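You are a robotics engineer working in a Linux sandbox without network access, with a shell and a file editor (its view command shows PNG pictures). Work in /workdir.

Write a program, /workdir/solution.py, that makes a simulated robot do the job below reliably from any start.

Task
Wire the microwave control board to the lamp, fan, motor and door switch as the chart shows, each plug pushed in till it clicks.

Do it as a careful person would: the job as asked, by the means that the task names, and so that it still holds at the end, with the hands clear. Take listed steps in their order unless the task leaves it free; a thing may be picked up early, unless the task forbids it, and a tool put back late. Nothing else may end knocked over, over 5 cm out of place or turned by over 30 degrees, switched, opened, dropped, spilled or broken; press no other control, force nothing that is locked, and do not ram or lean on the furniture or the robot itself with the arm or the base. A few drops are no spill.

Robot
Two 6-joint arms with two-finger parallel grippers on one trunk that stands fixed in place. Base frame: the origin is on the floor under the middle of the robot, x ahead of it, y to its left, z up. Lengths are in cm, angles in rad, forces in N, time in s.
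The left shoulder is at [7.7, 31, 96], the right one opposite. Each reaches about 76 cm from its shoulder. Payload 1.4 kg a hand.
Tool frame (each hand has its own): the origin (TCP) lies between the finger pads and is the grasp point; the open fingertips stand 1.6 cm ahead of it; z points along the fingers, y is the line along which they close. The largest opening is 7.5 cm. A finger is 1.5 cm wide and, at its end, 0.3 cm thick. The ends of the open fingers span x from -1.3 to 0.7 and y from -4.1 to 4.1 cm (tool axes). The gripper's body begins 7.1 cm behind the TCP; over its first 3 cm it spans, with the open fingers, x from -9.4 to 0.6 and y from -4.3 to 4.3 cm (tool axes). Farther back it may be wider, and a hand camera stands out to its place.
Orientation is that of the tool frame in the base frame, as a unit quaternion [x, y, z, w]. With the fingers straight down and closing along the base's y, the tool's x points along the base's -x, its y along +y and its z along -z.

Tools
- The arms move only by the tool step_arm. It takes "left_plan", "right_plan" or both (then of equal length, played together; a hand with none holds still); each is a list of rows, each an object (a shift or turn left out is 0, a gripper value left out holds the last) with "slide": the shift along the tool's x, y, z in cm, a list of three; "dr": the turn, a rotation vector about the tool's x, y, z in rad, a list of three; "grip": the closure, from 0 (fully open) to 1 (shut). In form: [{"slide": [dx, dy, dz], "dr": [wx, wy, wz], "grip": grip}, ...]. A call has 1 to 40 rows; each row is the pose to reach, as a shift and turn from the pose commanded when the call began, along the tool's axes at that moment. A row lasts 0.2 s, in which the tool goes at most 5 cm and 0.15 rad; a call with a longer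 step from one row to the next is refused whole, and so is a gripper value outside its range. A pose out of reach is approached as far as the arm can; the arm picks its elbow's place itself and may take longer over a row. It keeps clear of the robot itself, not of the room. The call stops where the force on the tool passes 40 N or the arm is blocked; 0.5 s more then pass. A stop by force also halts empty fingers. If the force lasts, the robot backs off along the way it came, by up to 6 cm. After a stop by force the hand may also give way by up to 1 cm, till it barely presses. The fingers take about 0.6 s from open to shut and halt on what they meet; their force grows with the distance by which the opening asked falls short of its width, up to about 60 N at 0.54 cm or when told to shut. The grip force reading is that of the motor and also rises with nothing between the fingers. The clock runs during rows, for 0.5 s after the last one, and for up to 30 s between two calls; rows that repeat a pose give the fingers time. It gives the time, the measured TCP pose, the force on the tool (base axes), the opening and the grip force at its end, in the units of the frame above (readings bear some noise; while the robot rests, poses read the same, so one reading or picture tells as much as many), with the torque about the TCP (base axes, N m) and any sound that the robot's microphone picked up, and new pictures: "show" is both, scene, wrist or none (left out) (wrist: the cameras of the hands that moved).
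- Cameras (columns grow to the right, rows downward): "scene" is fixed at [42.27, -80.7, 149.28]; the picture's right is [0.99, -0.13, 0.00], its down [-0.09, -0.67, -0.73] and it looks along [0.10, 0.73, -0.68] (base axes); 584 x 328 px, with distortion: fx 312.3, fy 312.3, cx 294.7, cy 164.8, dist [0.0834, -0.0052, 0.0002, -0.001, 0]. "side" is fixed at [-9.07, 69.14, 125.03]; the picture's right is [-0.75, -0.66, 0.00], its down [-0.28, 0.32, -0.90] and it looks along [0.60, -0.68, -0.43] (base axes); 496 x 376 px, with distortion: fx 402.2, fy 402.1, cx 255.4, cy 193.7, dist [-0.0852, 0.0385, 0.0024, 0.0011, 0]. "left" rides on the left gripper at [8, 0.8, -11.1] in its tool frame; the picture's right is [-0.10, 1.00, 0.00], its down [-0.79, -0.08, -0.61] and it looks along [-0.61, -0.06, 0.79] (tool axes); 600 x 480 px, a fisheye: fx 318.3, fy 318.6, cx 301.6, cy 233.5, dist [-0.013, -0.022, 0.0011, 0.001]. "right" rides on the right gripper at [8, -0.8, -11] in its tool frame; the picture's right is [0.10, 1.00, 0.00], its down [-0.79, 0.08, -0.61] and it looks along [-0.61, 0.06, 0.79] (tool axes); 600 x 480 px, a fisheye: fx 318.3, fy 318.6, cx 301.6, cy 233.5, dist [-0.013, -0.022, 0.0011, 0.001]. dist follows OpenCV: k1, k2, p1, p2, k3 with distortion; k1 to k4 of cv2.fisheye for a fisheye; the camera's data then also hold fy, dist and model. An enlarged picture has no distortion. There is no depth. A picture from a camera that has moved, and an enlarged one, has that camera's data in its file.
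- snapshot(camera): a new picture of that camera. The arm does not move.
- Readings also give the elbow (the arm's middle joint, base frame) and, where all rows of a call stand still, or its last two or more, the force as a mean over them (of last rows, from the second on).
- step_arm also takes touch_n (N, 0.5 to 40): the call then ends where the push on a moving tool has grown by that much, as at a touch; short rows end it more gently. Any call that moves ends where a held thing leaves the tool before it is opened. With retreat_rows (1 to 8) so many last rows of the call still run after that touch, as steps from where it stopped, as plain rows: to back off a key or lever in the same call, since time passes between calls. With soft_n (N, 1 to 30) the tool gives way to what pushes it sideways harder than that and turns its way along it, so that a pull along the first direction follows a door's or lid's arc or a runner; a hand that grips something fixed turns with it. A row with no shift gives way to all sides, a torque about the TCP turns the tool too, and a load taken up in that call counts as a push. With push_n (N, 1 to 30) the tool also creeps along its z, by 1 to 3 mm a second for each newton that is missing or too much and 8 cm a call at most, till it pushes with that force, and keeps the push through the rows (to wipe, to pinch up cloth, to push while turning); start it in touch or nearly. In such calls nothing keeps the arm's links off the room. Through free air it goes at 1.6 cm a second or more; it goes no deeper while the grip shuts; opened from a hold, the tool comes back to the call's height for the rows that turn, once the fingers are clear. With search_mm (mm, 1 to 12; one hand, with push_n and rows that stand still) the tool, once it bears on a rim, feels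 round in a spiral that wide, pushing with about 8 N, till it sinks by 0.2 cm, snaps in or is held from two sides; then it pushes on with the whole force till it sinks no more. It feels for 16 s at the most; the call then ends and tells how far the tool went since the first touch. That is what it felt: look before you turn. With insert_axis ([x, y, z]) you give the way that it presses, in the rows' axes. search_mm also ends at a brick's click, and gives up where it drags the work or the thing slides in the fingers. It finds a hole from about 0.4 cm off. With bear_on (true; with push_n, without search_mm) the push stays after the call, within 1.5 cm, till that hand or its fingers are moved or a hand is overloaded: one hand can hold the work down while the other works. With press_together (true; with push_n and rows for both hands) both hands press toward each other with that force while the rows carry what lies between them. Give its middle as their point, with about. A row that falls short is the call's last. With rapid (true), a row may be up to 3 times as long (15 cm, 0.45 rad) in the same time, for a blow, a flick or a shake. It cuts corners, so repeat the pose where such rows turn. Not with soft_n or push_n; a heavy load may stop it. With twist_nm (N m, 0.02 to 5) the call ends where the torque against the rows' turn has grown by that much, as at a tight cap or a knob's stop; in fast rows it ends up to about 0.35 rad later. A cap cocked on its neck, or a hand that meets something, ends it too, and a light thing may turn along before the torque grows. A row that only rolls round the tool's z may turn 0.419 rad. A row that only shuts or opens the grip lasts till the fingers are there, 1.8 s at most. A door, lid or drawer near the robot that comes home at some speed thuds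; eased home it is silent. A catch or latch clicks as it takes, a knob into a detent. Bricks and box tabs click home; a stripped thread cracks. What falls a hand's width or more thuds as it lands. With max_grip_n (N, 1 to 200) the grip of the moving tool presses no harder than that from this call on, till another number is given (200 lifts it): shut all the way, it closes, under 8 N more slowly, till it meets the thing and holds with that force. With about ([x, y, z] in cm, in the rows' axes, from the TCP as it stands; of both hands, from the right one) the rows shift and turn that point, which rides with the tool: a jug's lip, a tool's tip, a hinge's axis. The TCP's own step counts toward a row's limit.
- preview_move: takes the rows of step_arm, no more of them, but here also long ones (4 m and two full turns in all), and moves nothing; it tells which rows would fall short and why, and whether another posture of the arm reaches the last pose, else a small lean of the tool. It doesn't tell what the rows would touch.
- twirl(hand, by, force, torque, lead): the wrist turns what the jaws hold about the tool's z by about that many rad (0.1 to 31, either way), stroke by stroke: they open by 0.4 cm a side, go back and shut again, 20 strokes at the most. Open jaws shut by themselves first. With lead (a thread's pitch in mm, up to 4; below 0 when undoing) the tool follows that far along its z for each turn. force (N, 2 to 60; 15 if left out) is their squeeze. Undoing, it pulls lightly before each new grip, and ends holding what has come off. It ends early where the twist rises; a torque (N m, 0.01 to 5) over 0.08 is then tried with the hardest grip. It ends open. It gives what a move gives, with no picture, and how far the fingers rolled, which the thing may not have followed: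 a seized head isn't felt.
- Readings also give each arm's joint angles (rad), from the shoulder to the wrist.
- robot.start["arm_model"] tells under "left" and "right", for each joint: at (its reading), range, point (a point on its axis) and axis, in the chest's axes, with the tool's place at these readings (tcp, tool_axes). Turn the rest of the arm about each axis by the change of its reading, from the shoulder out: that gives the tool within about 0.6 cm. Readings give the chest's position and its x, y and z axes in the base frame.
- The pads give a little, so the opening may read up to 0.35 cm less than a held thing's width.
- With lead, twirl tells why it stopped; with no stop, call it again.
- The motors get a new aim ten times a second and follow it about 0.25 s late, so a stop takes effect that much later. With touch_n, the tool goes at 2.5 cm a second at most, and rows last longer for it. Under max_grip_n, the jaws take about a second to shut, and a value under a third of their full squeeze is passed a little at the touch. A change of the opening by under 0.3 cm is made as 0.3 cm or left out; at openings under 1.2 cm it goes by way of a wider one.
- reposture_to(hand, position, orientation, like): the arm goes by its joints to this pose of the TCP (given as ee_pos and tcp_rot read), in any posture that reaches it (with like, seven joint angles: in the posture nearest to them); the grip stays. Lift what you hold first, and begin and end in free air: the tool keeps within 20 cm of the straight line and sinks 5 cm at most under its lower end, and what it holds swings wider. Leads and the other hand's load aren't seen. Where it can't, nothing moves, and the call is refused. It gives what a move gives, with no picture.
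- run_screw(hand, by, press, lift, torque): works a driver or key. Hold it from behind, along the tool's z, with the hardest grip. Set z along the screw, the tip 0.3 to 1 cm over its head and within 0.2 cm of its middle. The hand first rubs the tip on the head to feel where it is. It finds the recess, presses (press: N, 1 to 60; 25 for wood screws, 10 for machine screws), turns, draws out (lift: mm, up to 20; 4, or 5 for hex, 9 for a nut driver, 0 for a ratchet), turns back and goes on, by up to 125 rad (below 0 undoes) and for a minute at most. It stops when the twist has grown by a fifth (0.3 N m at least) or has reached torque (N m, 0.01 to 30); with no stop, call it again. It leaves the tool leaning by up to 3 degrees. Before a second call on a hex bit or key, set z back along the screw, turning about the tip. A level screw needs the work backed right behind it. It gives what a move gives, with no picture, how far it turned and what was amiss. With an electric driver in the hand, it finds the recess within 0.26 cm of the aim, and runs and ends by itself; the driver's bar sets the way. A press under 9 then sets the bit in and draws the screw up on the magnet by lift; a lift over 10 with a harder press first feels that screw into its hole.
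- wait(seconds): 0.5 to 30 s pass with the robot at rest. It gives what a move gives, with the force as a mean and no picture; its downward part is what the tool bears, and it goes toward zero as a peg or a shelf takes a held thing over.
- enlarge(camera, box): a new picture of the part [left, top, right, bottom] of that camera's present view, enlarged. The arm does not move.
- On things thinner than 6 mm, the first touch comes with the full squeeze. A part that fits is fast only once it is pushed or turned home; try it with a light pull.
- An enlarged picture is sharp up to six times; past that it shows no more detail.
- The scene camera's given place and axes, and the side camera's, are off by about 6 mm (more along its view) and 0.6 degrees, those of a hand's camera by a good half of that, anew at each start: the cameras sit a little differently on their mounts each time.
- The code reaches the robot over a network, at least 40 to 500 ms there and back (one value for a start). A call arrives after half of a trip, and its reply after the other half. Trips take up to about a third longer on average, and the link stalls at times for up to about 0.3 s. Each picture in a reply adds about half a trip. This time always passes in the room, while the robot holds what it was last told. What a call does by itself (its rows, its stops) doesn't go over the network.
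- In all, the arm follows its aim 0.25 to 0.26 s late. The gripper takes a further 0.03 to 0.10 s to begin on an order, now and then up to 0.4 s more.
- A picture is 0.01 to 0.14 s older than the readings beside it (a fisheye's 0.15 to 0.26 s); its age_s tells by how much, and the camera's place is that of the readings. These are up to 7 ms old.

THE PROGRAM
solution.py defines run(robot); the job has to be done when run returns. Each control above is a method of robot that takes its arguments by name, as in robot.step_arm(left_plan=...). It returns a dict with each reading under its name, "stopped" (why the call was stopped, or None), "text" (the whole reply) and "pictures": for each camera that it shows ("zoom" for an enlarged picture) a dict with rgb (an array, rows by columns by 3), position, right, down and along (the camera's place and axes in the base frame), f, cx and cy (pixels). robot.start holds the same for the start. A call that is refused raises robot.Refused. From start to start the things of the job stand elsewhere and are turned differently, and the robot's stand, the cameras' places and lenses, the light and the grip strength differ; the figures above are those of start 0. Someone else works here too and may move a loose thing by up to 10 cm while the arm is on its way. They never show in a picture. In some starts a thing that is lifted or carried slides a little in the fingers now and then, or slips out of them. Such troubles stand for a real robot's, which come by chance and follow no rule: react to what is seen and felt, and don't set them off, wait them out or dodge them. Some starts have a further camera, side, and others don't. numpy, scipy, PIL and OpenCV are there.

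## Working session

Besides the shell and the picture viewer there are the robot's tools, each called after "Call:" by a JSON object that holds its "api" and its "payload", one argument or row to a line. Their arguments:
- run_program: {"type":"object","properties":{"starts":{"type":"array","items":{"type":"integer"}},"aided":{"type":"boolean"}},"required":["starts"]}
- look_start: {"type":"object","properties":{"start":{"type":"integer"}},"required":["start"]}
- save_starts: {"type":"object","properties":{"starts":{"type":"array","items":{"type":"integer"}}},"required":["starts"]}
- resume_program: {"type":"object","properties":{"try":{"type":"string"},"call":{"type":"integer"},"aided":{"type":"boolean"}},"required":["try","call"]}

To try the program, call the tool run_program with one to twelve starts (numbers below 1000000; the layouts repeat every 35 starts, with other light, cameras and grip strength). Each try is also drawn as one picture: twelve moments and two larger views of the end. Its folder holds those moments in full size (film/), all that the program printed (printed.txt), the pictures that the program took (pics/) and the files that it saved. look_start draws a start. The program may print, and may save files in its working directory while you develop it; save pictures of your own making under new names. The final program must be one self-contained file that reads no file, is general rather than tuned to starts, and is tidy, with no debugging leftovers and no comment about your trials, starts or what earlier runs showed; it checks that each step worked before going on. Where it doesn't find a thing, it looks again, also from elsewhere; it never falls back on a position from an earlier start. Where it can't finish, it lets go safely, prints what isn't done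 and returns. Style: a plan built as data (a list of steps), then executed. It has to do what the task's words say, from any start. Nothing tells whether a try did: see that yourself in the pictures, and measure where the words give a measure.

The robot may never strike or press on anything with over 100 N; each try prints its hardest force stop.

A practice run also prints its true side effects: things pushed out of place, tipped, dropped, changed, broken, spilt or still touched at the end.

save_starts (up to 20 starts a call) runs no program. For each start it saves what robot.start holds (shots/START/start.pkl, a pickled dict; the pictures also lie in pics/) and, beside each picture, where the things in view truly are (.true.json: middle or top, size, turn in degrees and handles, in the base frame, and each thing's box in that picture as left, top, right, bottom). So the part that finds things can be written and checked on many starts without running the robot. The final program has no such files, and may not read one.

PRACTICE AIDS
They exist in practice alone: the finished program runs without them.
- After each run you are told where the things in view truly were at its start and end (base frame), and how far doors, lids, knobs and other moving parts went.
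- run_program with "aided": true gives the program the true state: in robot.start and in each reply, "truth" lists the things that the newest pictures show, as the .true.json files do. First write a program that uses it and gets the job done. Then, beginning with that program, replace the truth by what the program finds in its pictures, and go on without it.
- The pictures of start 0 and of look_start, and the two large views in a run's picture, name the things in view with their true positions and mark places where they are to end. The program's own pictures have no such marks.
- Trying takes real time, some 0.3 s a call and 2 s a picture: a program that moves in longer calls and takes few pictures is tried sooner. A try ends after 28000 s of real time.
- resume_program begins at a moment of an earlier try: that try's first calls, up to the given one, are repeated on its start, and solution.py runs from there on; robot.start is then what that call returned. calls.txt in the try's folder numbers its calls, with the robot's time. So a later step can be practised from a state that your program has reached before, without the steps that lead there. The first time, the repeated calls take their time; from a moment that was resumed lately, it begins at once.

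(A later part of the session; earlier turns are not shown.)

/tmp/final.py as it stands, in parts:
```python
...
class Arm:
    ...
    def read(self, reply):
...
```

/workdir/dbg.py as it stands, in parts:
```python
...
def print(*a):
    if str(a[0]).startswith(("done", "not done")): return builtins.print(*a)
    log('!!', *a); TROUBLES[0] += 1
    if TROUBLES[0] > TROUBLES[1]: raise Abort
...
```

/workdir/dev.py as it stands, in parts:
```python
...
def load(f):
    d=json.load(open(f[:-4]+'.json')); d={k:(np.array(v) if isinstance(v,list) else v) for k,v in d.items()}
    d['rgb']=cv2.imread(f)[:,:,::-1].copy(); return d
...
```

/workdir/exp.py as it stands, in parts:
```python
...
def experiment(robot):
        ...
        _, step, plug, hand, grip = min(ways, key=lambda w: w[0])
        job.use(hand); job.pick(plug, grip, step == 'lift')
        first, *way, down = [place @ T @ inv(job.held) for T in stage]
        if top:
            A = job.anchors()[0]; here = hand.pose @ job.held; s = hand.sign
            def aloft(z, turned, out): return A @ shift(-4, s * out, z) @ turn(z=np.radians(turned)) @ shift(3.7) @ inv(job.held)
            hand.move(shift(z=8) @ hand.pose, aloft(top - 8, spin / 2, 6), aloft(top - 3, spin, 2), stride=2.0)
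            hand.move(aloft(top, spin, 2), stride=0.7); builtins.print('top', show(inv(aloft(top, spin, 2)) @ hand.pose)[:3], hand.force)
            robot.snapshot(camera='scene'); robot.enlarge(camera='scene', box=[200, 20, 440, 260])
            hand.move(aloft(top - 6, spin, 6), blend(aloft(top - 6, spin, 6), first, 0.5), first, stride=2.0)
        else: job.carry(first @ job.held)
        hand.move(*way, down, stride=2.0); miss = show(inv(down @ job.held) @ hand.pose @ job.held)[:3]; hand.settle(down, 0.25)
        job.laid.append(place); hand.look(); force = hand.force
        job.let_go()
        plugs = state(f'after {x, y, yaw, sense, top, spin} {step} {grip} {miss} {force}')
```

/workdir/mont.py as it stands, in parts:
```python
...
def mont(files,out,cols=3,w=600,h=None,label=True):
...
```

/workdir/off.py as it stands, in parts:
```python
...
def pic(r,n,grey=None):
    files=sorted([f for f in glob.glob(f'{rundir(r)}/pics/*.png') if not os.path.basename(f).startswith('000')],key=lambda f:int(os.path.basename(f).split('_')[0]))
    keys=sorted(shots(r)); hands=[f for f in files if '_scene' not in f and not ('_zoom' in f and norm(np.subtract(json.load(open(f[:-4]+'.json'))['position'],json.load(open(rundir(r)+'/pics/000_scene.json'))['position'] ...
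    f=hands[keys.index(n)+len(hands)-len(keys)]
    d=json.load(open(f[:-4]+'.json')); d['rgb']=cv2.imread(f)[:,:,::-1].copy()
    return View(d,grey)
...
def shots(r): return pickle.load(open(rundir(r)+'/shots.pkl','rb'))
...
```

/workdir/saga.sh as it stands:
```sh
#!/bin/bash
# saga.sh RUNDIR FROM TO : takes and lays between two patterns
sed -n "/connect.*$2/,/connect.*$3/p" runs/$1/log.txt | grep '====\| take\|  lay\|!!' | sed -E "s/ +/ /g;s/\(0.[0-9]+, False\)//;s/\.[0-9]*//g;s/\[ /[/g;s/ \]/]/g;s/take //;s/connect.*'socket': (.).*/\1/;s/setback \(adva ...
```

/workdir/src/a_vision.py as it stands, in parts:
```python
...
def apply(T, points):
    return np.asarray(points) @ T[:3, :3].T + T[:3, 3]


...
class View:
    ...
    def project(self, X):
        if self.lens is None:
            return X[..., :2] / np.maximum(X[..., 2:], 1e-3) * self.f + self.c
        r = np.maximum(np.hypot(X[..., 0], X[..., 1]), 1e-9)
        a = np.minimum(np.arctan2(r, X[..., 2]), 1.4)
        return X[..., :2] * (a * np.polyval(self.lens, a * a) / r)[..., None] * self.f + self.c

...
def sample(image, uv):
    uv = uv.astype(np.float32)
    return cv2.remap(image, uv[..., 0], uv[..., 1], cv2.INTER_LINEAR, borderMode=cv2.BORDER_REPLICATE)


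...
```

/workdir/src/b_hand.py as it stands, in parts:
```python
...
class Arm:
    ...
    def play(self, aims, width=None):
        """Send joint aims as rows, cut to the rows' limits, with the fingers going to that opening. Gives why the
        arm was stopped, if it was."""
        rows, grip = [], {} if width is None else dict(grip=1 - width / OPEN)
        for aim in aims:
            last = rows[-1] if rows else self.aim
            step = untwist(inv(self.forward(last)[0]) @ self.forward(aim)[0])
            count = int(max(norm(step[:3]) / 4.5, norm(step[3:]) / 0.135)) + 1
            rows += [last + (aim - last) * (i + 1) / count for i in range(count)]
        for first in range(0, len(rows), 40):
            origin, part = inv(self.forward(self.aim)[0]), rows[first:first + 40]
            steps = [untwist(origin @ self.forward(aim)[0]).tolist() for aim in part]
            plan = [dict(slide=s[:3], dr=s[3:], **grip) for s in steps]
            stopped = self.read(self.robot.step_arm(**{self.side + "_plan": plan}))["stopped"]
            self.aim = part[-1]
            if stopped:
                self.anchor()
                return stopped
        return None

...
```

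```bash
cd /workdir && cat mont.py; ls runs/050_start284/pics | grep png | grep -v zoom | tr '\n' ' ' | sed 's/.png//g'; cat runs/050_start284/printed.txt
```

```text
import sys, cv2, numpy as np
def mont(files,out,cols=3,w=600,h=None,label=True):
    ims=[]
    for f in files:
        im=cv2.imread(f) if isinstance(f,str) else f
        s=w/im.shape[1]; im=cv2.resize(im,(w,int(im.shape[0]*s)),interpolation=cv2.INTER_AREA if s<1 else cv2.INTER_CUBIC)
        if isinstance(f,str) and label: cv2.putText(im,f.split('/')[-1],(5,15),0,0.5,(0,255,255),1)
        ims.append(im)
    H=max(i.shape[0] for i in ims)
    ims=[np.pad(i,((0,H-i.shape[0]),(0,0),(0,0))) for i in ims]
    while len(ims)%cols: ims.append(np.zeros_like(ims[0]))
    cv2.imwrite(out,np.vstack([np.hstack(ims[i:i+cols]) for i in range(0,len(ims),cols)]))
if __name__=='__main__':
    mont(sys.argv[3:],'m.png',int(sys.argv[1]),int(sys.argv[2]))
000_left 000_right 000_scene 000_side 002_right 006_right 008_right 013_left 016_left 019_left 023_left 025_left 046_left 048_left 072_left 074_left 077_left 1017_left 101_left 103_left 1050_left 1084_left 1107_left 1135_left 1160_left 1183_left 1207_left 120_left 1210_left 1213_left 1217_right 1220_right 1223_right 1226_right 1230_left 123_left 1265_left 1268_left 1276_left 1299_left 1302_left 1305_left 1308_left 1312_right 1315_right 1318_right 1321_right 141_left 145_left 149_left 163_left 166_left 181_left 184_left 190_left 207_left 210_left 230_left 240_left 252_left 264_left 277_left 283_left 304_right 307_right 311_right 346_left 349_left 364_left 384_left 399_left 422_left 451_left 480_left 506_left 531_left 554_left 582_left 606_left 635_right 637_right 657_right 660_right 664_right 681_right 684_right 704_right 722_right 735_right 738_right 743_right 757_right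 761_right 779_right 781_right 795_right 799_right 803_right 815_right 818_right 842_right 845_right 849_right 861_right 864_right 867_right 870_right 873_right 877_left 900_left 927_left 952_left 981_left setback (hoist): the lead isn't where it was
setback (hoist): the lead isn't where it was
setback (advance): the lead isn't where it was
setback (advance): the plug isn't where it was
step failed (connect): the yellow plug doesn't get home
setback (advance): the plug has slid in the fingers
step failed (connect): the yellow plug doesn't get home
done: all eight plugs are home
```

```bash
cd /workdir && P=runs/050_start284/pics; python3 mont.py 4 400 $P/019_left.png $P/072_left.png $P/103_left.png $P/123_left.png $P/210_left.png $P/230_left.png $P/240_left.png $P/252_left.png $P/264_left.png $P/277_left.png $P/346_left.png $P/364_left.png
```

```text
(no output)
```

View /workdir/m.png

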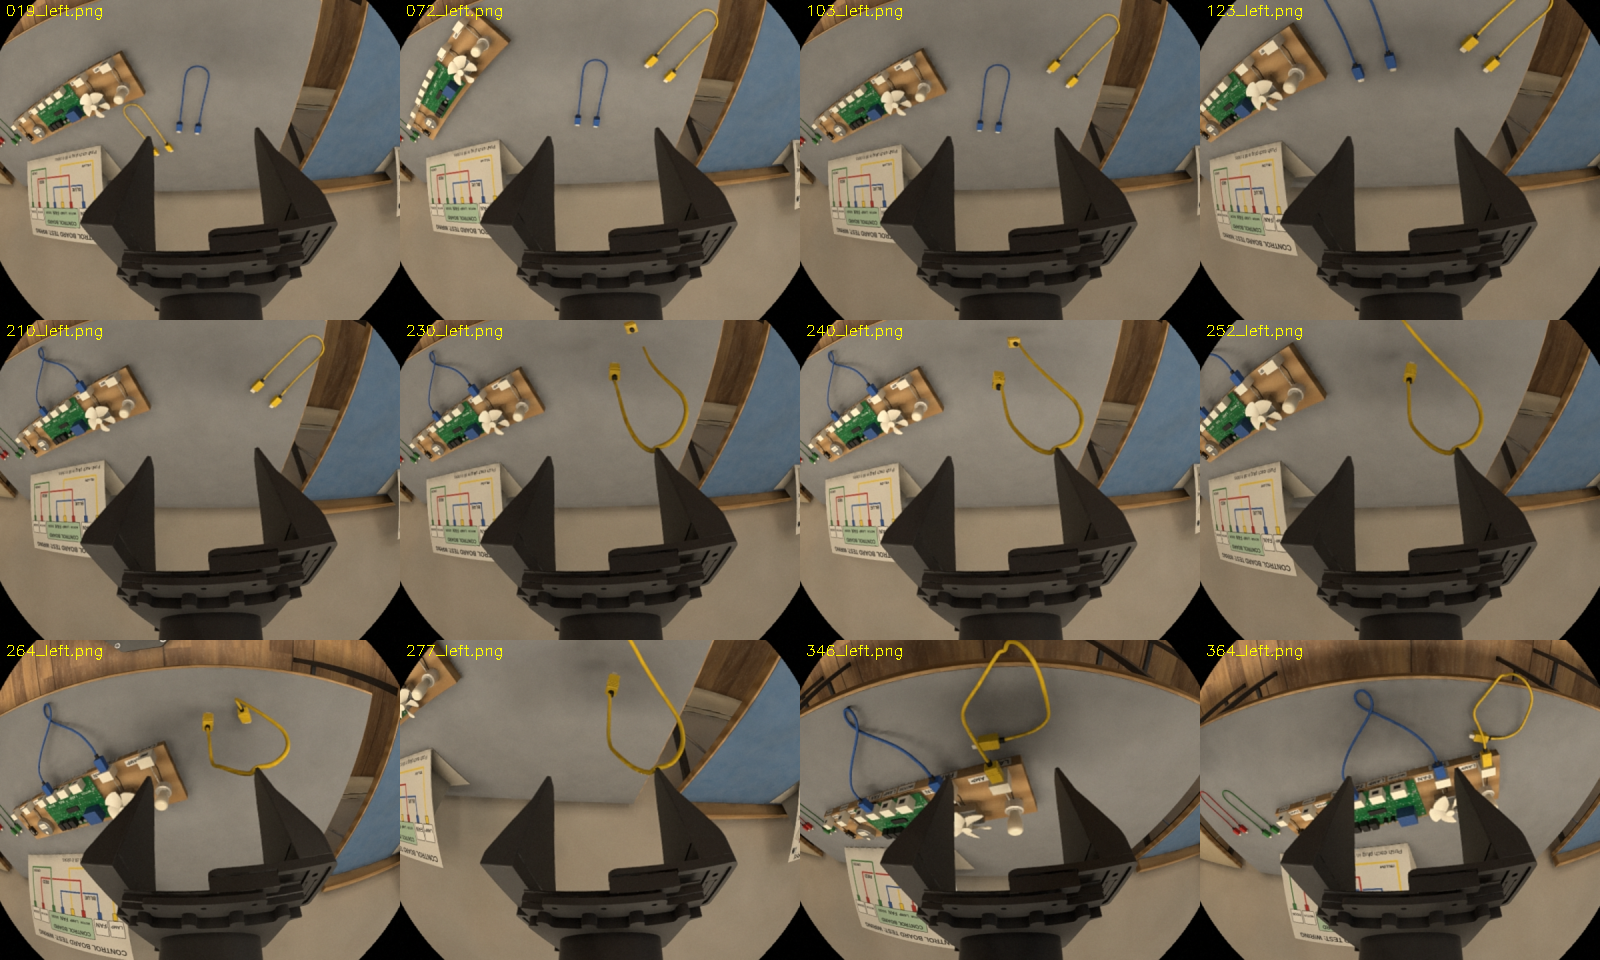

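```bash
cd /workdir && P=runs/050_start284/pics; ls $P | grep png | sed 's/.png//' | awk -F_ '$1>205 && $1<350' | tr '\n' ' '; sed -n 196,300p runs/050_start284/calls.txt | tr '\n' ';' | sed 's/step_arm/S/g;s/snapshot/snap/g;s/enlarge/enl/g'; python3 - <<'E'
import cv2,glob
from mont import mont
P='runs/050_start284/pics/'
ims=[]
for n in ('230','252','264','277'):
    im=cv2.imread(P+n+'_left.png'); ims.append(im[140:260,320:460])
fs=sorted(f for f in glob.glob(P+'2[1-3]?_zoom.png'))
mont(ims+fs[:8],'m.png',4,400)
E
```

```text
207_left 208_zoom 210_left 213_zoom 221_zoom 230_left 234_zoom 240_left 246_zoom 252_left 253_zoom 254_zoom 258_zoom 264_left 265_zoom 266_zoom 269_zoom 271_zoom 277_left 278_zoom 279_zoom 280_zoom 281_zoom 283_left 284_zoom 285_zoom 290_zoom 292_zoom 298_zoom 301_zoom 304_right 305_zoom 307_right 308_zoom 311_right 312_zoom 320_zoom 326_zoom 334_zoom 336_zoom 338_zoom 346_left 347_zoom 349_left 196 330.9 s S;197 333.3 s S;198 334.3 s S;199 334.6 s enl;200 336.1 s S;201 337.7 s S;202 340.3 s S;203 343.4 s S;204 343.7 s snap;205 348.4 s S;206 350.8 s S;207 351.8 s S;208 352.8 s S;209 353.8 s S;210 354.0 s enl;211 355.6 s S;212 357.1 s S;213 359.7 s S;214 363.5 s S;215 363.8 s snap;216 364.3 s enl;217 366.1 s enl;218 371.3 s S;219 373.7 s S;220 374.9 s S;221 375.2 s enl;222 376.7 s S;223 378.3 s S;224 380.9 s S;225 383.9 s S;226 384.1 s snap;227 384.7 s enl;228 386.6 s enl;229 390.9 s S;230 393.3 s S;231 393.6 s enl;232 396.1 s S;233 396.4 s enl;234 398.7 s S;235 400.1 s S;236 402.7 s S;237 405.9 s S;238 406.1 s snap;239 406.7 s enl;240 408.5 s enl;241 410.1 s enl;242 411.8 s enl;243 417.2 s S;244 417.5 s snap;245 418.1 s enl;246 418.8 s enl;247 423.3 s S;248 428.9 s S;249 431.3 s S;250 431.6 s enl;251 434.6 s S;252 434.9 s enl;253 436.9 s S;254 437.8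 s S;255 438.8 s S;256 439.8 s S;257 440.8 s S;258 441.0 s enl;259 442.8 s S;260 444.5 s S;261 444.8 s enl;262 451.6 s S;263 451.9 s snap;264 452.4 s enl;265 454.9 s S;266 455.1 s snap;267 455.6 s enl;268 457.6 s S;269 458.6 s S;270 458.9 s snap;271 459.4 s enl;272 461.3 s S;273 462.3 s S;274 463.2 s S;275 464.2 s S;276 465.2 s S;277 466.2 s S;278 468.1 s S;279 468.4 s enl;280 469.8 s S;281 471.9 s S;282 473.9 s S;283 475.9 s S;284 476.2 s enl;285 477.6 s S;286 479.8 s S;287 481.5 s S;288 482.5 s S;289 483.5 s S;290 484.5 s S;291 486.4 s S;292 486.7 s enl;293 489.1 s S;294 489.4 s enl;295 491.8 s S;296 492.0 s enl;297 494.8 s S;298 496.2 s S;299 497.8 s S;300 500.6 s S;
```

View /workdir/m.png

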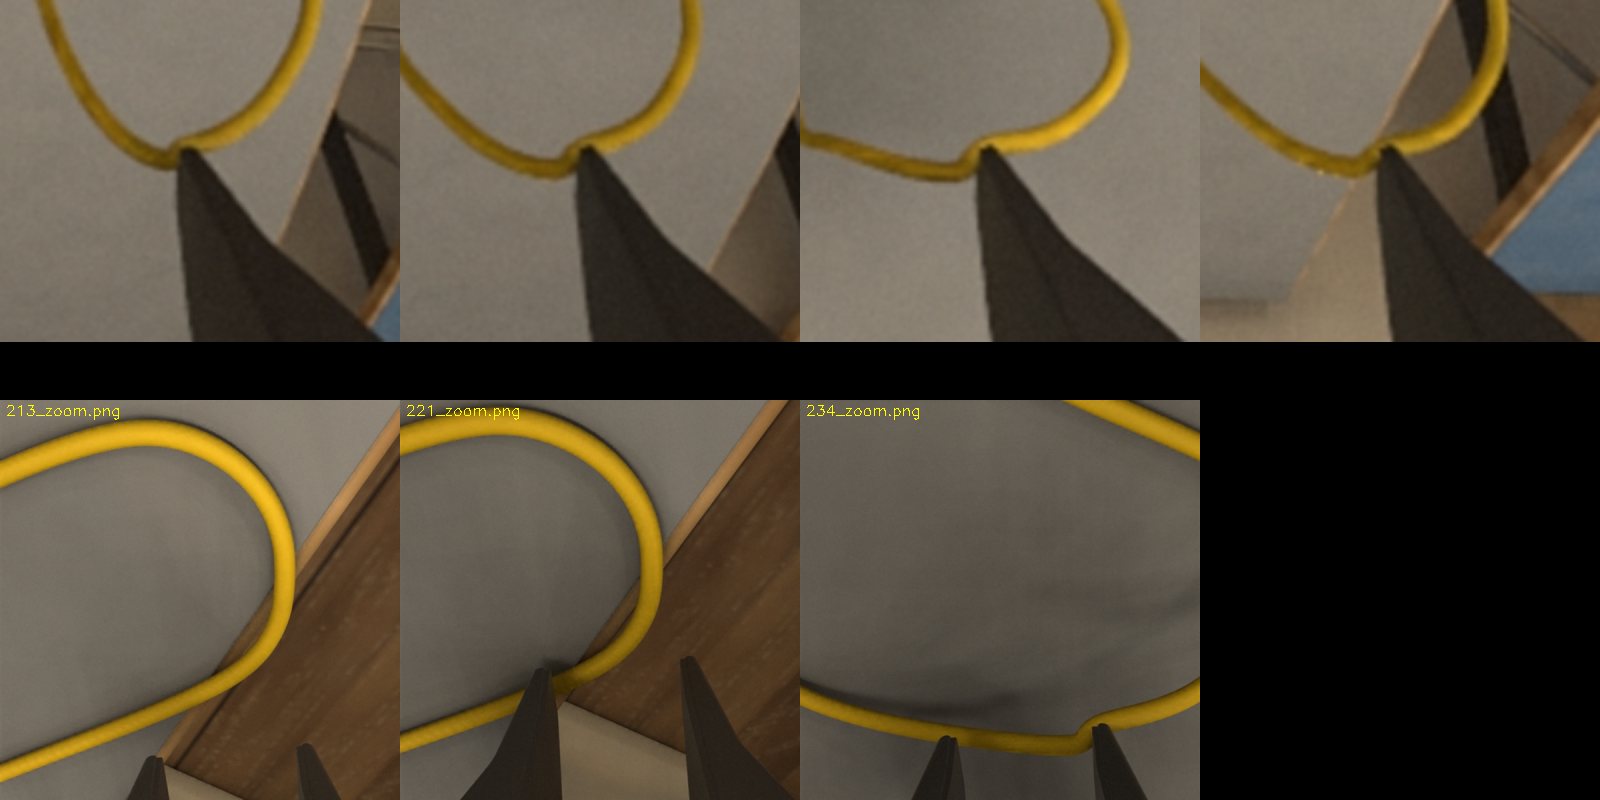

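```bash
cd /workdir && cat off.py; cat > t25.py <<'E'
exec(open('off.py').read())
from mont import mont
ims=[]
for r in sorted(glob.glob('/workdir/runs/051_start*')):
    S=shots(r); canvas=np.zeros((200,640,3),np.uint8); done=set()
    for k in sorted(S):
        s=S[k]
        if s['side'] in done or not 110<s['camera'][2,3] or s['rig'] is None: continue
        try: v=pic(r,k)
        except Exception as e: continue
        if v.lens is None: continue
        done.add(s['side'])
        ys,xs=np.meshgrid(80-np.arange(640)/4,70-np.arange(200)/4)
        P=np.stack([xs,ys,np.full_like(xs,74)],-1)
        uv=v.project(apply(inv(s['camera']),P))
        im=sample(v.rgb[:,:,::-1].copy(),uv)
        m=(ys>0) if s['side']=='left' else (ys<=0)
        canvas[m]=im[m]
    for y in (60,-60,55,-55): canvas[:,int((80-y)*4)]=(0,0,255) if abs(y)==60 else (255,0,0)
    canvas[int((70-31)*4)]=(0,0,255)
    cv2.putText(canvas,r[-3:],(300,20),0,0.6,(0,255,255),1)
    ims.append(canvas)
mont(ims,'m.png',2,640)
E
python3 t25.py
```

```text
# offline helpers
import pickle, json, glob, re, sys, os
src=''.join(open(f).read() for f in sorted(glob.glob('/workdir/src/[a-d]_*.py')))
exec('\n'.join(l for l in src.split('\n') if not l.endswith('#D')))
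np.set_printoptions(suppress=True,precision=2,linewidth=200,legacy='1.25')
def show(T): return np.r_[T[:3,3],np.degrees(rotvec(T[:3,:3])).round(1)]
def flat(T): return np.r_[T[:2, 3], np.degrees(heading(T)).round(1)]
def rundir(r): return glob.glob(f'/workdir/runs/{r:03d}_*')[0] if isinstance(r,int) else r
def pic(r,n,grey=None):
    files=sorted([f for f in glob.glob(f'{rundir(r)}/pics/*.png') if not os.path.basename(f).startswith('000')],key=lambda f:int(os.path.basename(f).split('_')[0]))
    keys=sorted(shots(r)); hands=[f for f in files if '_scene' not in f and not ('_zoom' in f and norm(np.subtract(json.load(open(f[:-4]+'.json'))['position'],json.load(open(rundir(r)+'/pics/000_scene.json'))['position']))<1)]
    f=hands[keys.index(n)+len(hands)-len(keys)]
    d=json.load(open(f[:-4]+'.json')); d['rgb']=cv2.imread(f)[:,:,::-1].copy()
    return View(d,grey)
import functools
@functools.cache
def shots(r): return pickle.load(open(rundir(r)+'/shots.pkl','rb'))
def bench(r,n,S=None):
    s=(S or shots(r))[n]; j=Wiring.__new__(Wiring); h=Hand.__new__(Hand)
    h.side=s['side']; h.sign=1 if s['side']=='left' else -1; h.mount=s['mount']; h.width=s['width']; h.tilt=np.zeros(3); h.rise=0.; h.points=np.array([[7.7,31*h.sign,96]]); h.reading=s['camera']@inv(s['mount'])
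    j.hand=h; j.rig=s['rig']; j.held=s['held']; j.filled=s.get('filled',s.get('seated')); j.colour=s['colour']
    v=pic(r,n); 
    if v.lens is None: v=pic(r,n,s['grey'])
    h.view=v
    return j,v
def draw(view,items,hidden=None):
    im=view.rgb[:,:,::-1].copy()
    for k,(model,T) in enumerate(items):
        for u in view.project(apply(T,model.outline(T,hidden if k==0 else None,view)[0])):
            cv2.circle(im,tuple(np.round(u).astype(int)),1,(255,0,255) if k==0 else (255,255,0),-1)
    return im
```

View /workdir/m.png

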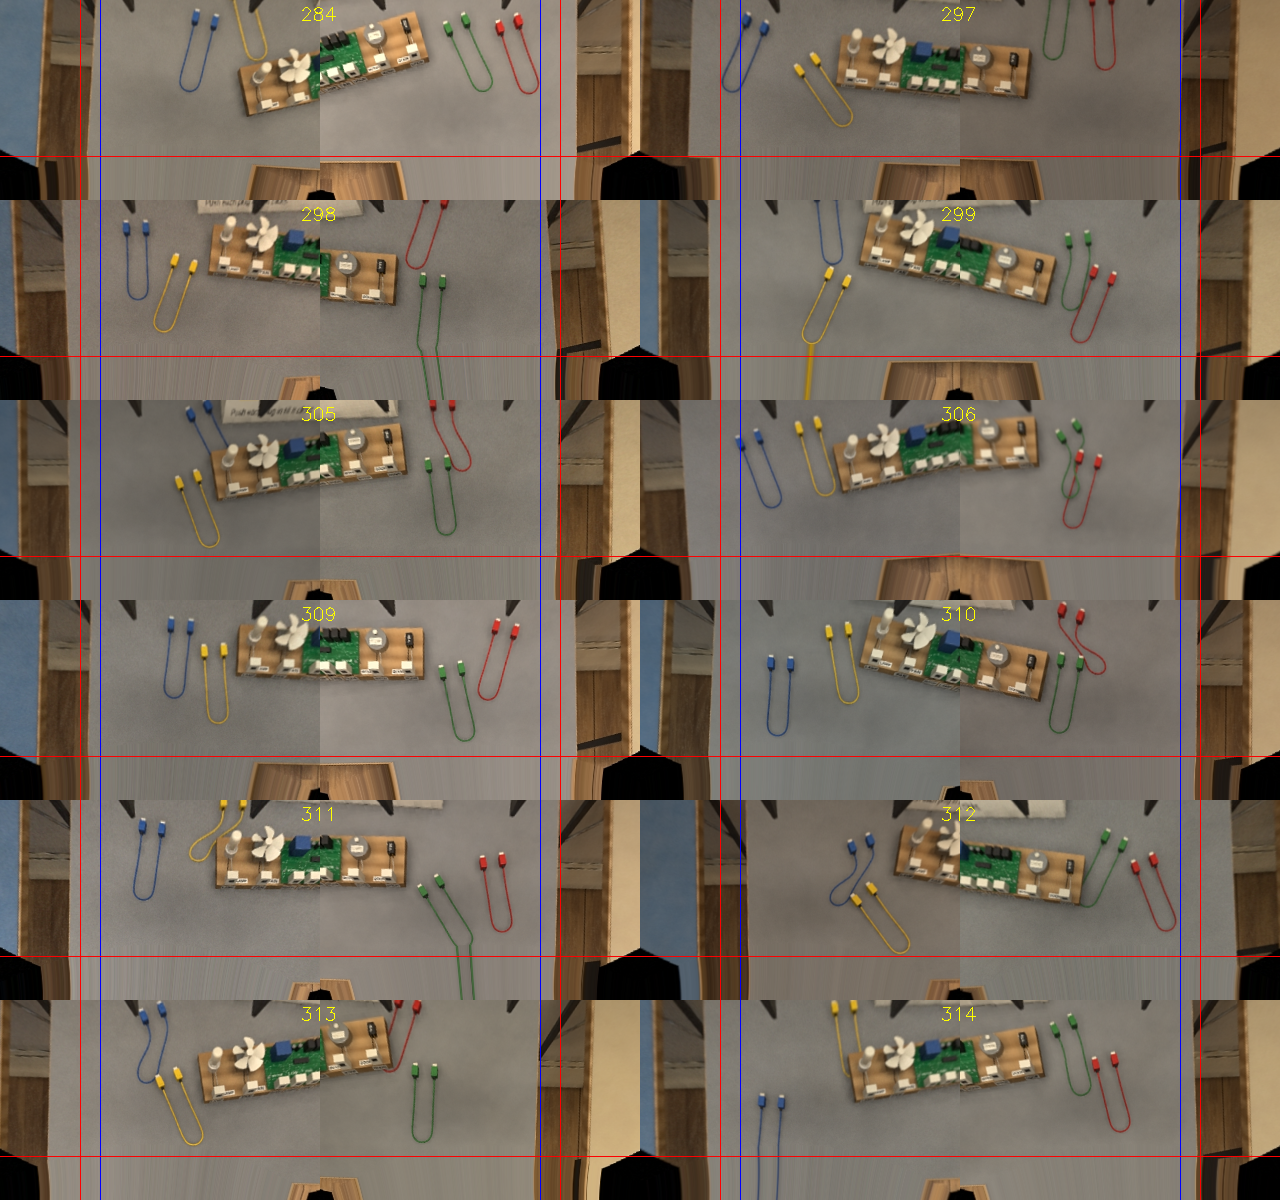

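```bash
cd /workdir && P=runs/050_start284/pics; python3 mont.py 5 320 $P/246_zoom.png $P/258_zoom.png $P/269_zoom.png $P/271_zoom.png $P/283_left.png $P/290_zoom.png $P/292_zoom.png $P/298_zoom.png $P/301_zoom.png $P/304_right.png $P/305_zoom.png $P/307_right.png $P/320_zoom.png $P/326_zoom.png $P/334_zoom.png
```

```text
(no output)
```

View /workdir/m.png

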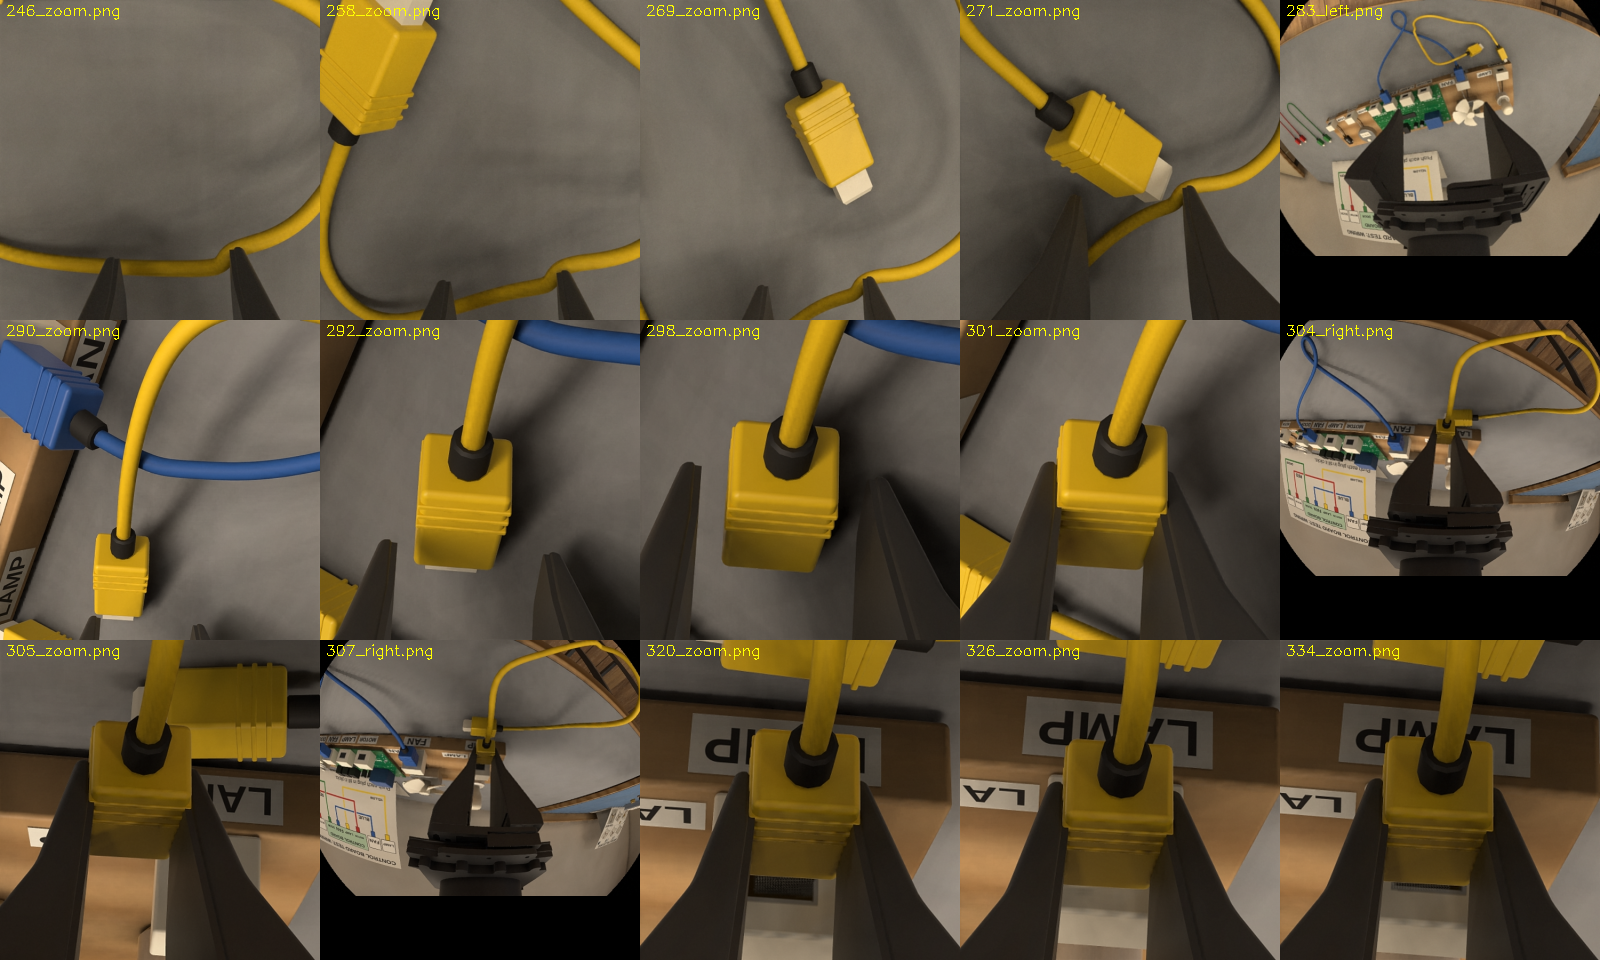

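```bash
cd /workdir && python3 - <<'E'
import cv2,glob
from mont import mont
P='runs/050_start284/pics/'
ims=[]
for n in (364,384,399,422,451,480,506,531,554,582,606,877,900,927,952,981,1017,1050,1084,1107,1135,1160,1183,1207):
    im=cv2.imread(P+f'{n}_left.png')[0:330,80:520].copy(); cv2.putText(im,str(n),(5,25),0,0.9,(0,255,255),2); ims.append(im)
mont(ims,'m.png',6,300)
E
```

```text
(no output)
```

View /workdir/m.png

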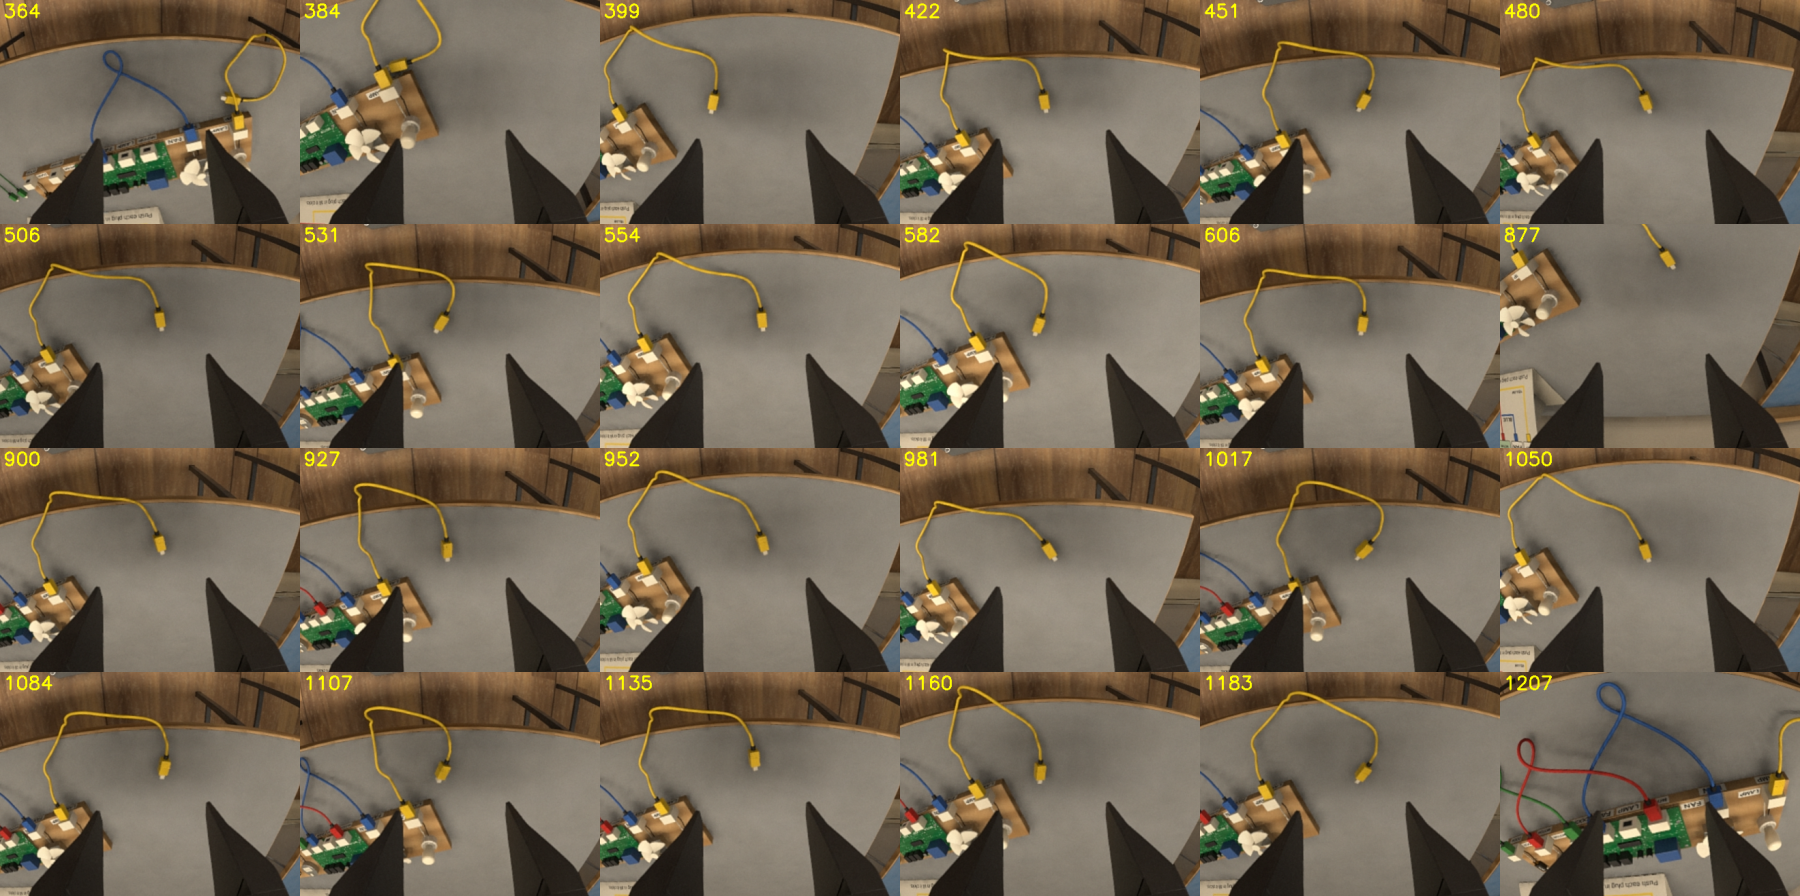

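```bash
cd /workdir && cat exp.py; cat variant.json; ls runs/048_start260/*.pkl runs/048_start273/*.pkl runs/051_start284/*.pkl | tr '\n' ' '; ./saga.sh 048_start260 "'red'" "zzz" | head -12; ./saga.sh 048_start273 "'red'" "zzz" | head -12; sed -n 335,395p runs/050_start284/calls.txt | tr '\n' ';' | sed 's/step_arm/S/g;s/snapshot/snap/g;s/enlarge/enl/g'; ls runs | tail -50 | tr '\n' ' '
```

```text
import json
def experiment(robot):
    V = json.load(open('/workdir/variant.json'))
    job = restore(robot, V['state']); job.colour = V['colour']; job.taken, job.laid = [], []; socket = V['socket']
    MAXCALLS[0] = 400
    def state(tag):
        plugs = job.survey(V['side']); A = job.anchors()[0]
        builtins.print(tag, [(flat(inv(A) @ p).round().tolist(), tilt(p).tolist()) for p in plugs])
        return plugs
    plugs = state('before')
    for x, y, yaw, sense, top, spin in V['lays']:
        if not plugs or abs(tilt(plugs[0])[0]) < 30: break
        plug = plugs[0]; job.taken.append(plug)
        ways = [w for w in job.ways_on(plugs, socket) if w[1] in ('move', 'lift')]
        place = job.anchors()[0] @ shift(x, y) @ turn(z=np.radians(yaw)); place[2, 3] = LYING
        stage = rollover(sense) if sense else [shift(-5, 0, 5), shift(-2, 0, 2), shift(z=0.1)]
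        ways = [w for w in ways if all(w[3].reaches(place @ T @ hold(*w[4])) for T in stage)]
        if not ways: builtins.print('unreachable', x, y, yaw, sense); continue
        _, step, plug, hand, grip = min(ways, key=lambda w: w[0])
        job.use(hand); job.pick(plug, grip, step == 'lift')
        first, *way, down = [place @ T @ inv(job.held) for T in stage]
        if top:
            A = job.anchors()[0]; here = hand.pose @ job.held; s = hand.sign
            def aloft(z, turned, out): return A @ shift(-4, s * out, z) @ turn(z=np.radians(turned)) @ shift(3.7) @ inv(job.held)
            hand.move(shift(z=8) @ hand.pose, aloft(top - 8, spin / 2, 6), aloft(top - 3, spin, 2), stride=2.0)
            hand.move(aloft(top, spin, 2), stride=0.7); builtins.print('top', show(inv(aloft(top, spin, 2)) @ hand.pose)[:3], hand.force)
            robot.snapshot(camera='scene'); robot.enlarge(camera='scene', box=[200, 20, 440, 260])
            hand.move(aloft(top - 6, spin, 6), blend(aloft(top - 6, spin, 6), first, 0.5), first, stride=2.0)
        else: job.carry(first @ job.held)
        hand.move(*way, down, stride=2.0); miss = show(inv(down @ job.held) @ hand.pose @ job.held)[:3]; hand.settle(down, 0.25)
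        job.laid.append(place); hand.look(); force = hand.force
        job.let_go()
        plugs = state(f'after {x, y, yaw, sense, top, spin} {step} {grip} {miss} {force}')
{"state":"/workdir/runs/039_start216/state_358_connect.pkl","colour":"green","socket":5,"side":"right","lays":[[-5,-24,-46,1,29,90],[-5,-24,-46,-1,29,-90]]}
runs/048_start260/shots.pkl runs/048_start260/state_086_connect.pkl runs/048_start260/state_132_connect.pkl runs/048_start260/state_317_connect.pkl runs/048_start260/state_437_connect.pkl runs/048_start260/state_728_connect.pkl runs/048_start260/state_775_connect.pkl runs/048_start260/state_816_connect.pkl runs/048_start260/state_864_connect.pkl runs/048_start260/state_907_connect.pkl runs/048_start260/state_910_connect.pkl runs/048_start260/state_913_connect.pkl runs/048_start260/state_916_connect.pkl runs/048_start260/state_919_connect.pkl runs/048_start260/state_922_connect.pkl runs/048_start260/state_926_connect.pkl runs/048_start260/state_929_connect.pkl runs/048_start273/shots.pkl runs/048_start273/state_018_connect.pkl runs/048_start273/state_060_connect.pkl runs/048_start273/state_124_connect.pkl runs/048_start273/state_187_connect.pkl runs/048_start273/state_462_connect.pkl runs/048_start273/state_511_connect.pkl runs/048_start273/state_567_connect.pkl runs/048_start273/state_607_connect.pkl runs/048_start273/state_644_connect.pkl runs/048_start273/state_647_connect.pkl runs/048_start273/state_650_connect.pkl runs/048_start273/state_740_connect.pkl runs/048_start273/state_743_connect.pkl runs/048_start273/state_746_connect.pkl runs/048_start273/state_749_connect.pkl runs/048_start273/state_752_connect.pkl runs/048_start273/state_756_connect.pkl runs/048_start273/state_760_connect.pkl runs/048_start273/state_763_connect.pkl runs/051_start284/shots.pkl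 runs/051_start284/state_103_connect.pkl runs/051_start284/state_151_connect.pkl runs/051_start284/state_252_connect.pkl runs/051_start284/state_293_connect.pkl runs/051_start284/state_335_connect.pkl runs/051_start284/state_384_connect.pkl runs/051_start284/state_441_connect.pkl runs/051_start284/state_485_connect.pkl runs/051_start284/state_524_connect.pkl runs/051_start284/state_527_connect.pkl runs/051_start284/state_530_connect.pkl runs/051_start284/state_533_connect.pkl runs/051_start284/state_536_connect.pkl runs/051_start284/state_539_connect.pkl runs/051_start284/state_542_connect.pkl runs/051_start284/state_546_connect.pkl  317 ==== 6| 321 move right [44 -22 -49] [89 -1] | 329 lay [36 -20 -2] -62| 344 insert right [41 -23 -67] [0 -0] | 357 !!  the plug has slid in the fingers| 358 lay [42 -24 -3] 0| 371 insert right [41 -23 -9] [25 1] | 437 ==== 2| 
442 move right [36 -20 -17] [89 2] | 454 lay [44 -28 -47] 62| 464 move right [43 -25 -23] [-87 1] | 484 lay [38 -18 -1] 62| 493 move right [37 -18 -12] [-65 3] | 506 lay [48 -26 -22] 62| 517 move right [45 -23 -3] [-82 1] | 525 la
y [40 -20 -76] 62| 535 move right [40 -18 -31] [-56 2] | 564 lay [36 -12 17] -62| 578 move right [35 -13 33] [-88 10] | 590 lay [42 -24 -22] 62| 601 move right [42 -22 -12] [89 8] | 614 lay [46 -30 -47] 62| 625 move right [46 -26 
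-28] [89 9] | 638 lay [38 -24 -1] 62| 647 move right [37 -24 -22] [89 12] | 656 lay [44 -22 43] -62| 665 move right [43 -22 48] [-90 15] | 673 lay [38 -22 -76] 62| 683 insert left [37 -21 -35] [-21 5] | 728 ==== 0| 732 insert left
 [46 29 52] [0 -2] | 775 ==== 3| 778 insert left [44 34 36] [0 -1] | 816 ==== 1| 820 insert left [61 36 13] [-0 -0] | 864 ==== 4| 867 insert left [60 41 46] [-1 0] | 907 ==== 0| 910 ==== 1| 913 ==== 2| 916 ==== 3| 919 ==== 4| 919 
==== 5| 922 ==== 6| 926 ==== 7| 929 ==== 0| 929 ==== 1| 929 ==== 2| 929 ==== 3| 929 ==== 4| 929 ==== 5| 929 ==== 6| 929 ==== 7| 929 ==== 0| 929 ==== 1| 929 ==== 2| 929 ==== 3| 929 ==== 4| 929 ==== 5| 929 ==== 6| 929 ==== 7|
 124 ==== 6| 128 insert right [45 -28 38] [-1 2] | 187 ==== 2| 190 move right [44 -24 -70] [89 -2] | 198 lay [48 -24 -39] 62| 207 move right [49 -23 -62] [-90 -0] | 215 lay [44 -16 6] 62| 225 drag None [44 -15 -17] [-49 2] None| 2
43 move right [39 -12 -46] [-66 3] | 257 lay [50 -22 -14] 62| 269 move right [50 -21 -26] [-74 2] | 297 !!  the fingers didn't close on the plug| 303 move right [50 -21 -27] [-79 1] | 311 lay [40 -10 26] -62| 320 move right [40 -1
1 43] [-90 8] | 335 lay [44 -20 -14] 62| 346 move right [45 -16 6] [-90 8] | 363 lay [46 -18 -39] 62| 377 drag None [46 -17 -34] [-42 3] None| 395 move right [40 -15 -36] [90 12] | 404 lay [42 -14 5] -62| 413 move right [42 -14 27
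] [-89 14] | 421 lay [54 -24 5] 62| 430 move right [54 -22 2] [89 13] | 447 lay [42 -14 -68] 62| 458 !! step failed (connect): the red plug doesn't get home| 462 ==== 0| 466 insert left [44 39 -10] [0 -1] | 511 ==== 3| 514 insert 
left [45 44 6] [-1 -0] | 567 ==== 1| 571 insert left [52 43 13] [0 1] | 607 ==== 4| 610 insert left [49 48 44] [-0 0] | 644 ==== 0| 647 ==== 1| 650 ==== 2| 654 insert left [42 -13 -56] [0 -0] | 740 ==== 3| 743 ==== 4| 746 ==== 5| 
749 ==== 6| 752 ==== 7| 756 ==== 0| 760 ==== 1| 763 ==== 2| 763 ==== 3| 763 ==== 4| 763 ==== 5| 763 ==== 6| 763 ==== 7| 763 ==== 0| 763 ==== 1| 763 ==== 2| 763 ==== 3| 763 ==== 4| 763 ==== 5| 763 ==== 6| 763 ==== 7|
335 568.8 s S;336 570.4 s S;337 573.0 s S;338 575.3 s S;339 575.6 s snap;340 576.2 s enl;341 580.3 s S;342 582.7 s S;343 582.9 s enl;344 585.1 s S;345 585.4 s enl;346 587.5 s S;347 589.1 s S;348 593.3 s S;349 594.6 s S;350 596.2 s S;351 598.8 s S;352 602.0 s S;353 602.3 s snap;354 603.5 s enl;355 606.6 s S;356 609.0 s S;357 609.3 s enl;358 611.5 s S;359 611.8 s enl;360 613.7 s S;361 614.6 s S;362 615.6 s S;363 616.6 s S;364 617.6 s S;365 618.5 s S;366 618.8 s enl;367 620.6 s S;368 625.4 s S;369 631.5 s S;370 633.3 s S;371 634.7 s S;372 636.3 s S;373 638.9 s S;374 644.3 s S;375 644.6 s snap;376 645.1 s enl;377 648.1 s S;378 650.5 s S;379 651.4 s S;380 652.5 s S;381 652.8 s enl;382 654.9 s S;383 655.2 s enl;384 657.1 s S;385 658.1 s S;386 659.1 s S;387 660.0 s S;388 661.0 s S;389 662.1 s S;390 662.4 s enl;391 664.3 s S;392 665.3 s S;393 666.3 s S;394 666.6 s enl;395 668.3 s S;039_start232 039_start233 039_start234 039_start235 039_start237 040_start232 041_start233 042_start233 043_start233 044_start232 045_start167 046_start216 047_start216 048_start250 048_start251 048_start258 048_start260 048_start261 048_start265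 048_start266 048_start267 048_start268 048_start269 048_start272 048_start273 049_start216 050_start280 050_start281 050_start282 050_start283 050_start284 050_start287 050_start288 050_start289 050_start290 050_start291 050_start292 050_start294 051_start284 051_start297 051_start298 051_start299 051_start305 051_start306 051_start309 051_start310 051_start311 051_start312 051_start313 051_start314 
```

```bash
cd /workdir && python3 - <<'E'
import pickle, numpy as np
np.set_printoptions(suppress=True,precision=2,linewidth=200)
s=pickle.load(open(sorted(__import__('glob').glob('shots/*/start.pkl'))[0],'rb'))
m=s['arm_model']['left']
for k in ('at','range','point','axis'): print(k, np.array(m[k]).tolist())
E
cat ed.py
```

```text
at [-0.52761, 0.10367, 0.0, 1.55858, 1.47777, 1.57778, -0.51924]
range [[-2.58309, 3.01942], [-1.53589, 2.05949], [0.0, 0.0], [0.03491, 3.05433], [-1.53589, 1.53589], [0.03491, 3.10669], [-2.05949, 2.05949]]
point [[6.0, 30.0, -4.09], [7.73, 31.0, 0.0], [7.73, 31.0, 0.0], [10.09, 32.38, 26.26], [31.64, 44.94, 30.0], [35.06, 46.94, 22.6], [31.64, 44.97, 19.07]]
axis [[0.0, 0.0, -1.0], [-0.5035, 0.864, 0.0], [0.0, 0.0, 0.0], [-0.5035, 0.864, 0.0], [-0.5035, 0.864, 0.0], [0.864, 0.5035, 0.0016], [0.0021, -0.0069, 1.0]]
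class Ed:
    def __init__(s,p): s.p=p; s.s=open(p).read()
    def rep(s,a,b):
        assert s.s.count(a)==1,(s.s.count(a),a)
        s.s=s.s.replace(a,b)
    def func(s,name,new,indent='    '):
        import re
        m=re.search(r'^'+indent+r'def '+name+r'\(.*?(?=^'+indent+r'(def |# ---|@)|^\S|\Z)',s.s,re.S|re.M)
        assert m,name
        tail=m.group(0)[len(m.group(0).rstrip('\n')):]
        s.s=s.s[:m.start()]+(new.strip('\n')+tail if new else '')+s.s[m.end():]
    def save(s): open(s.p,'w').write(s.s)
```

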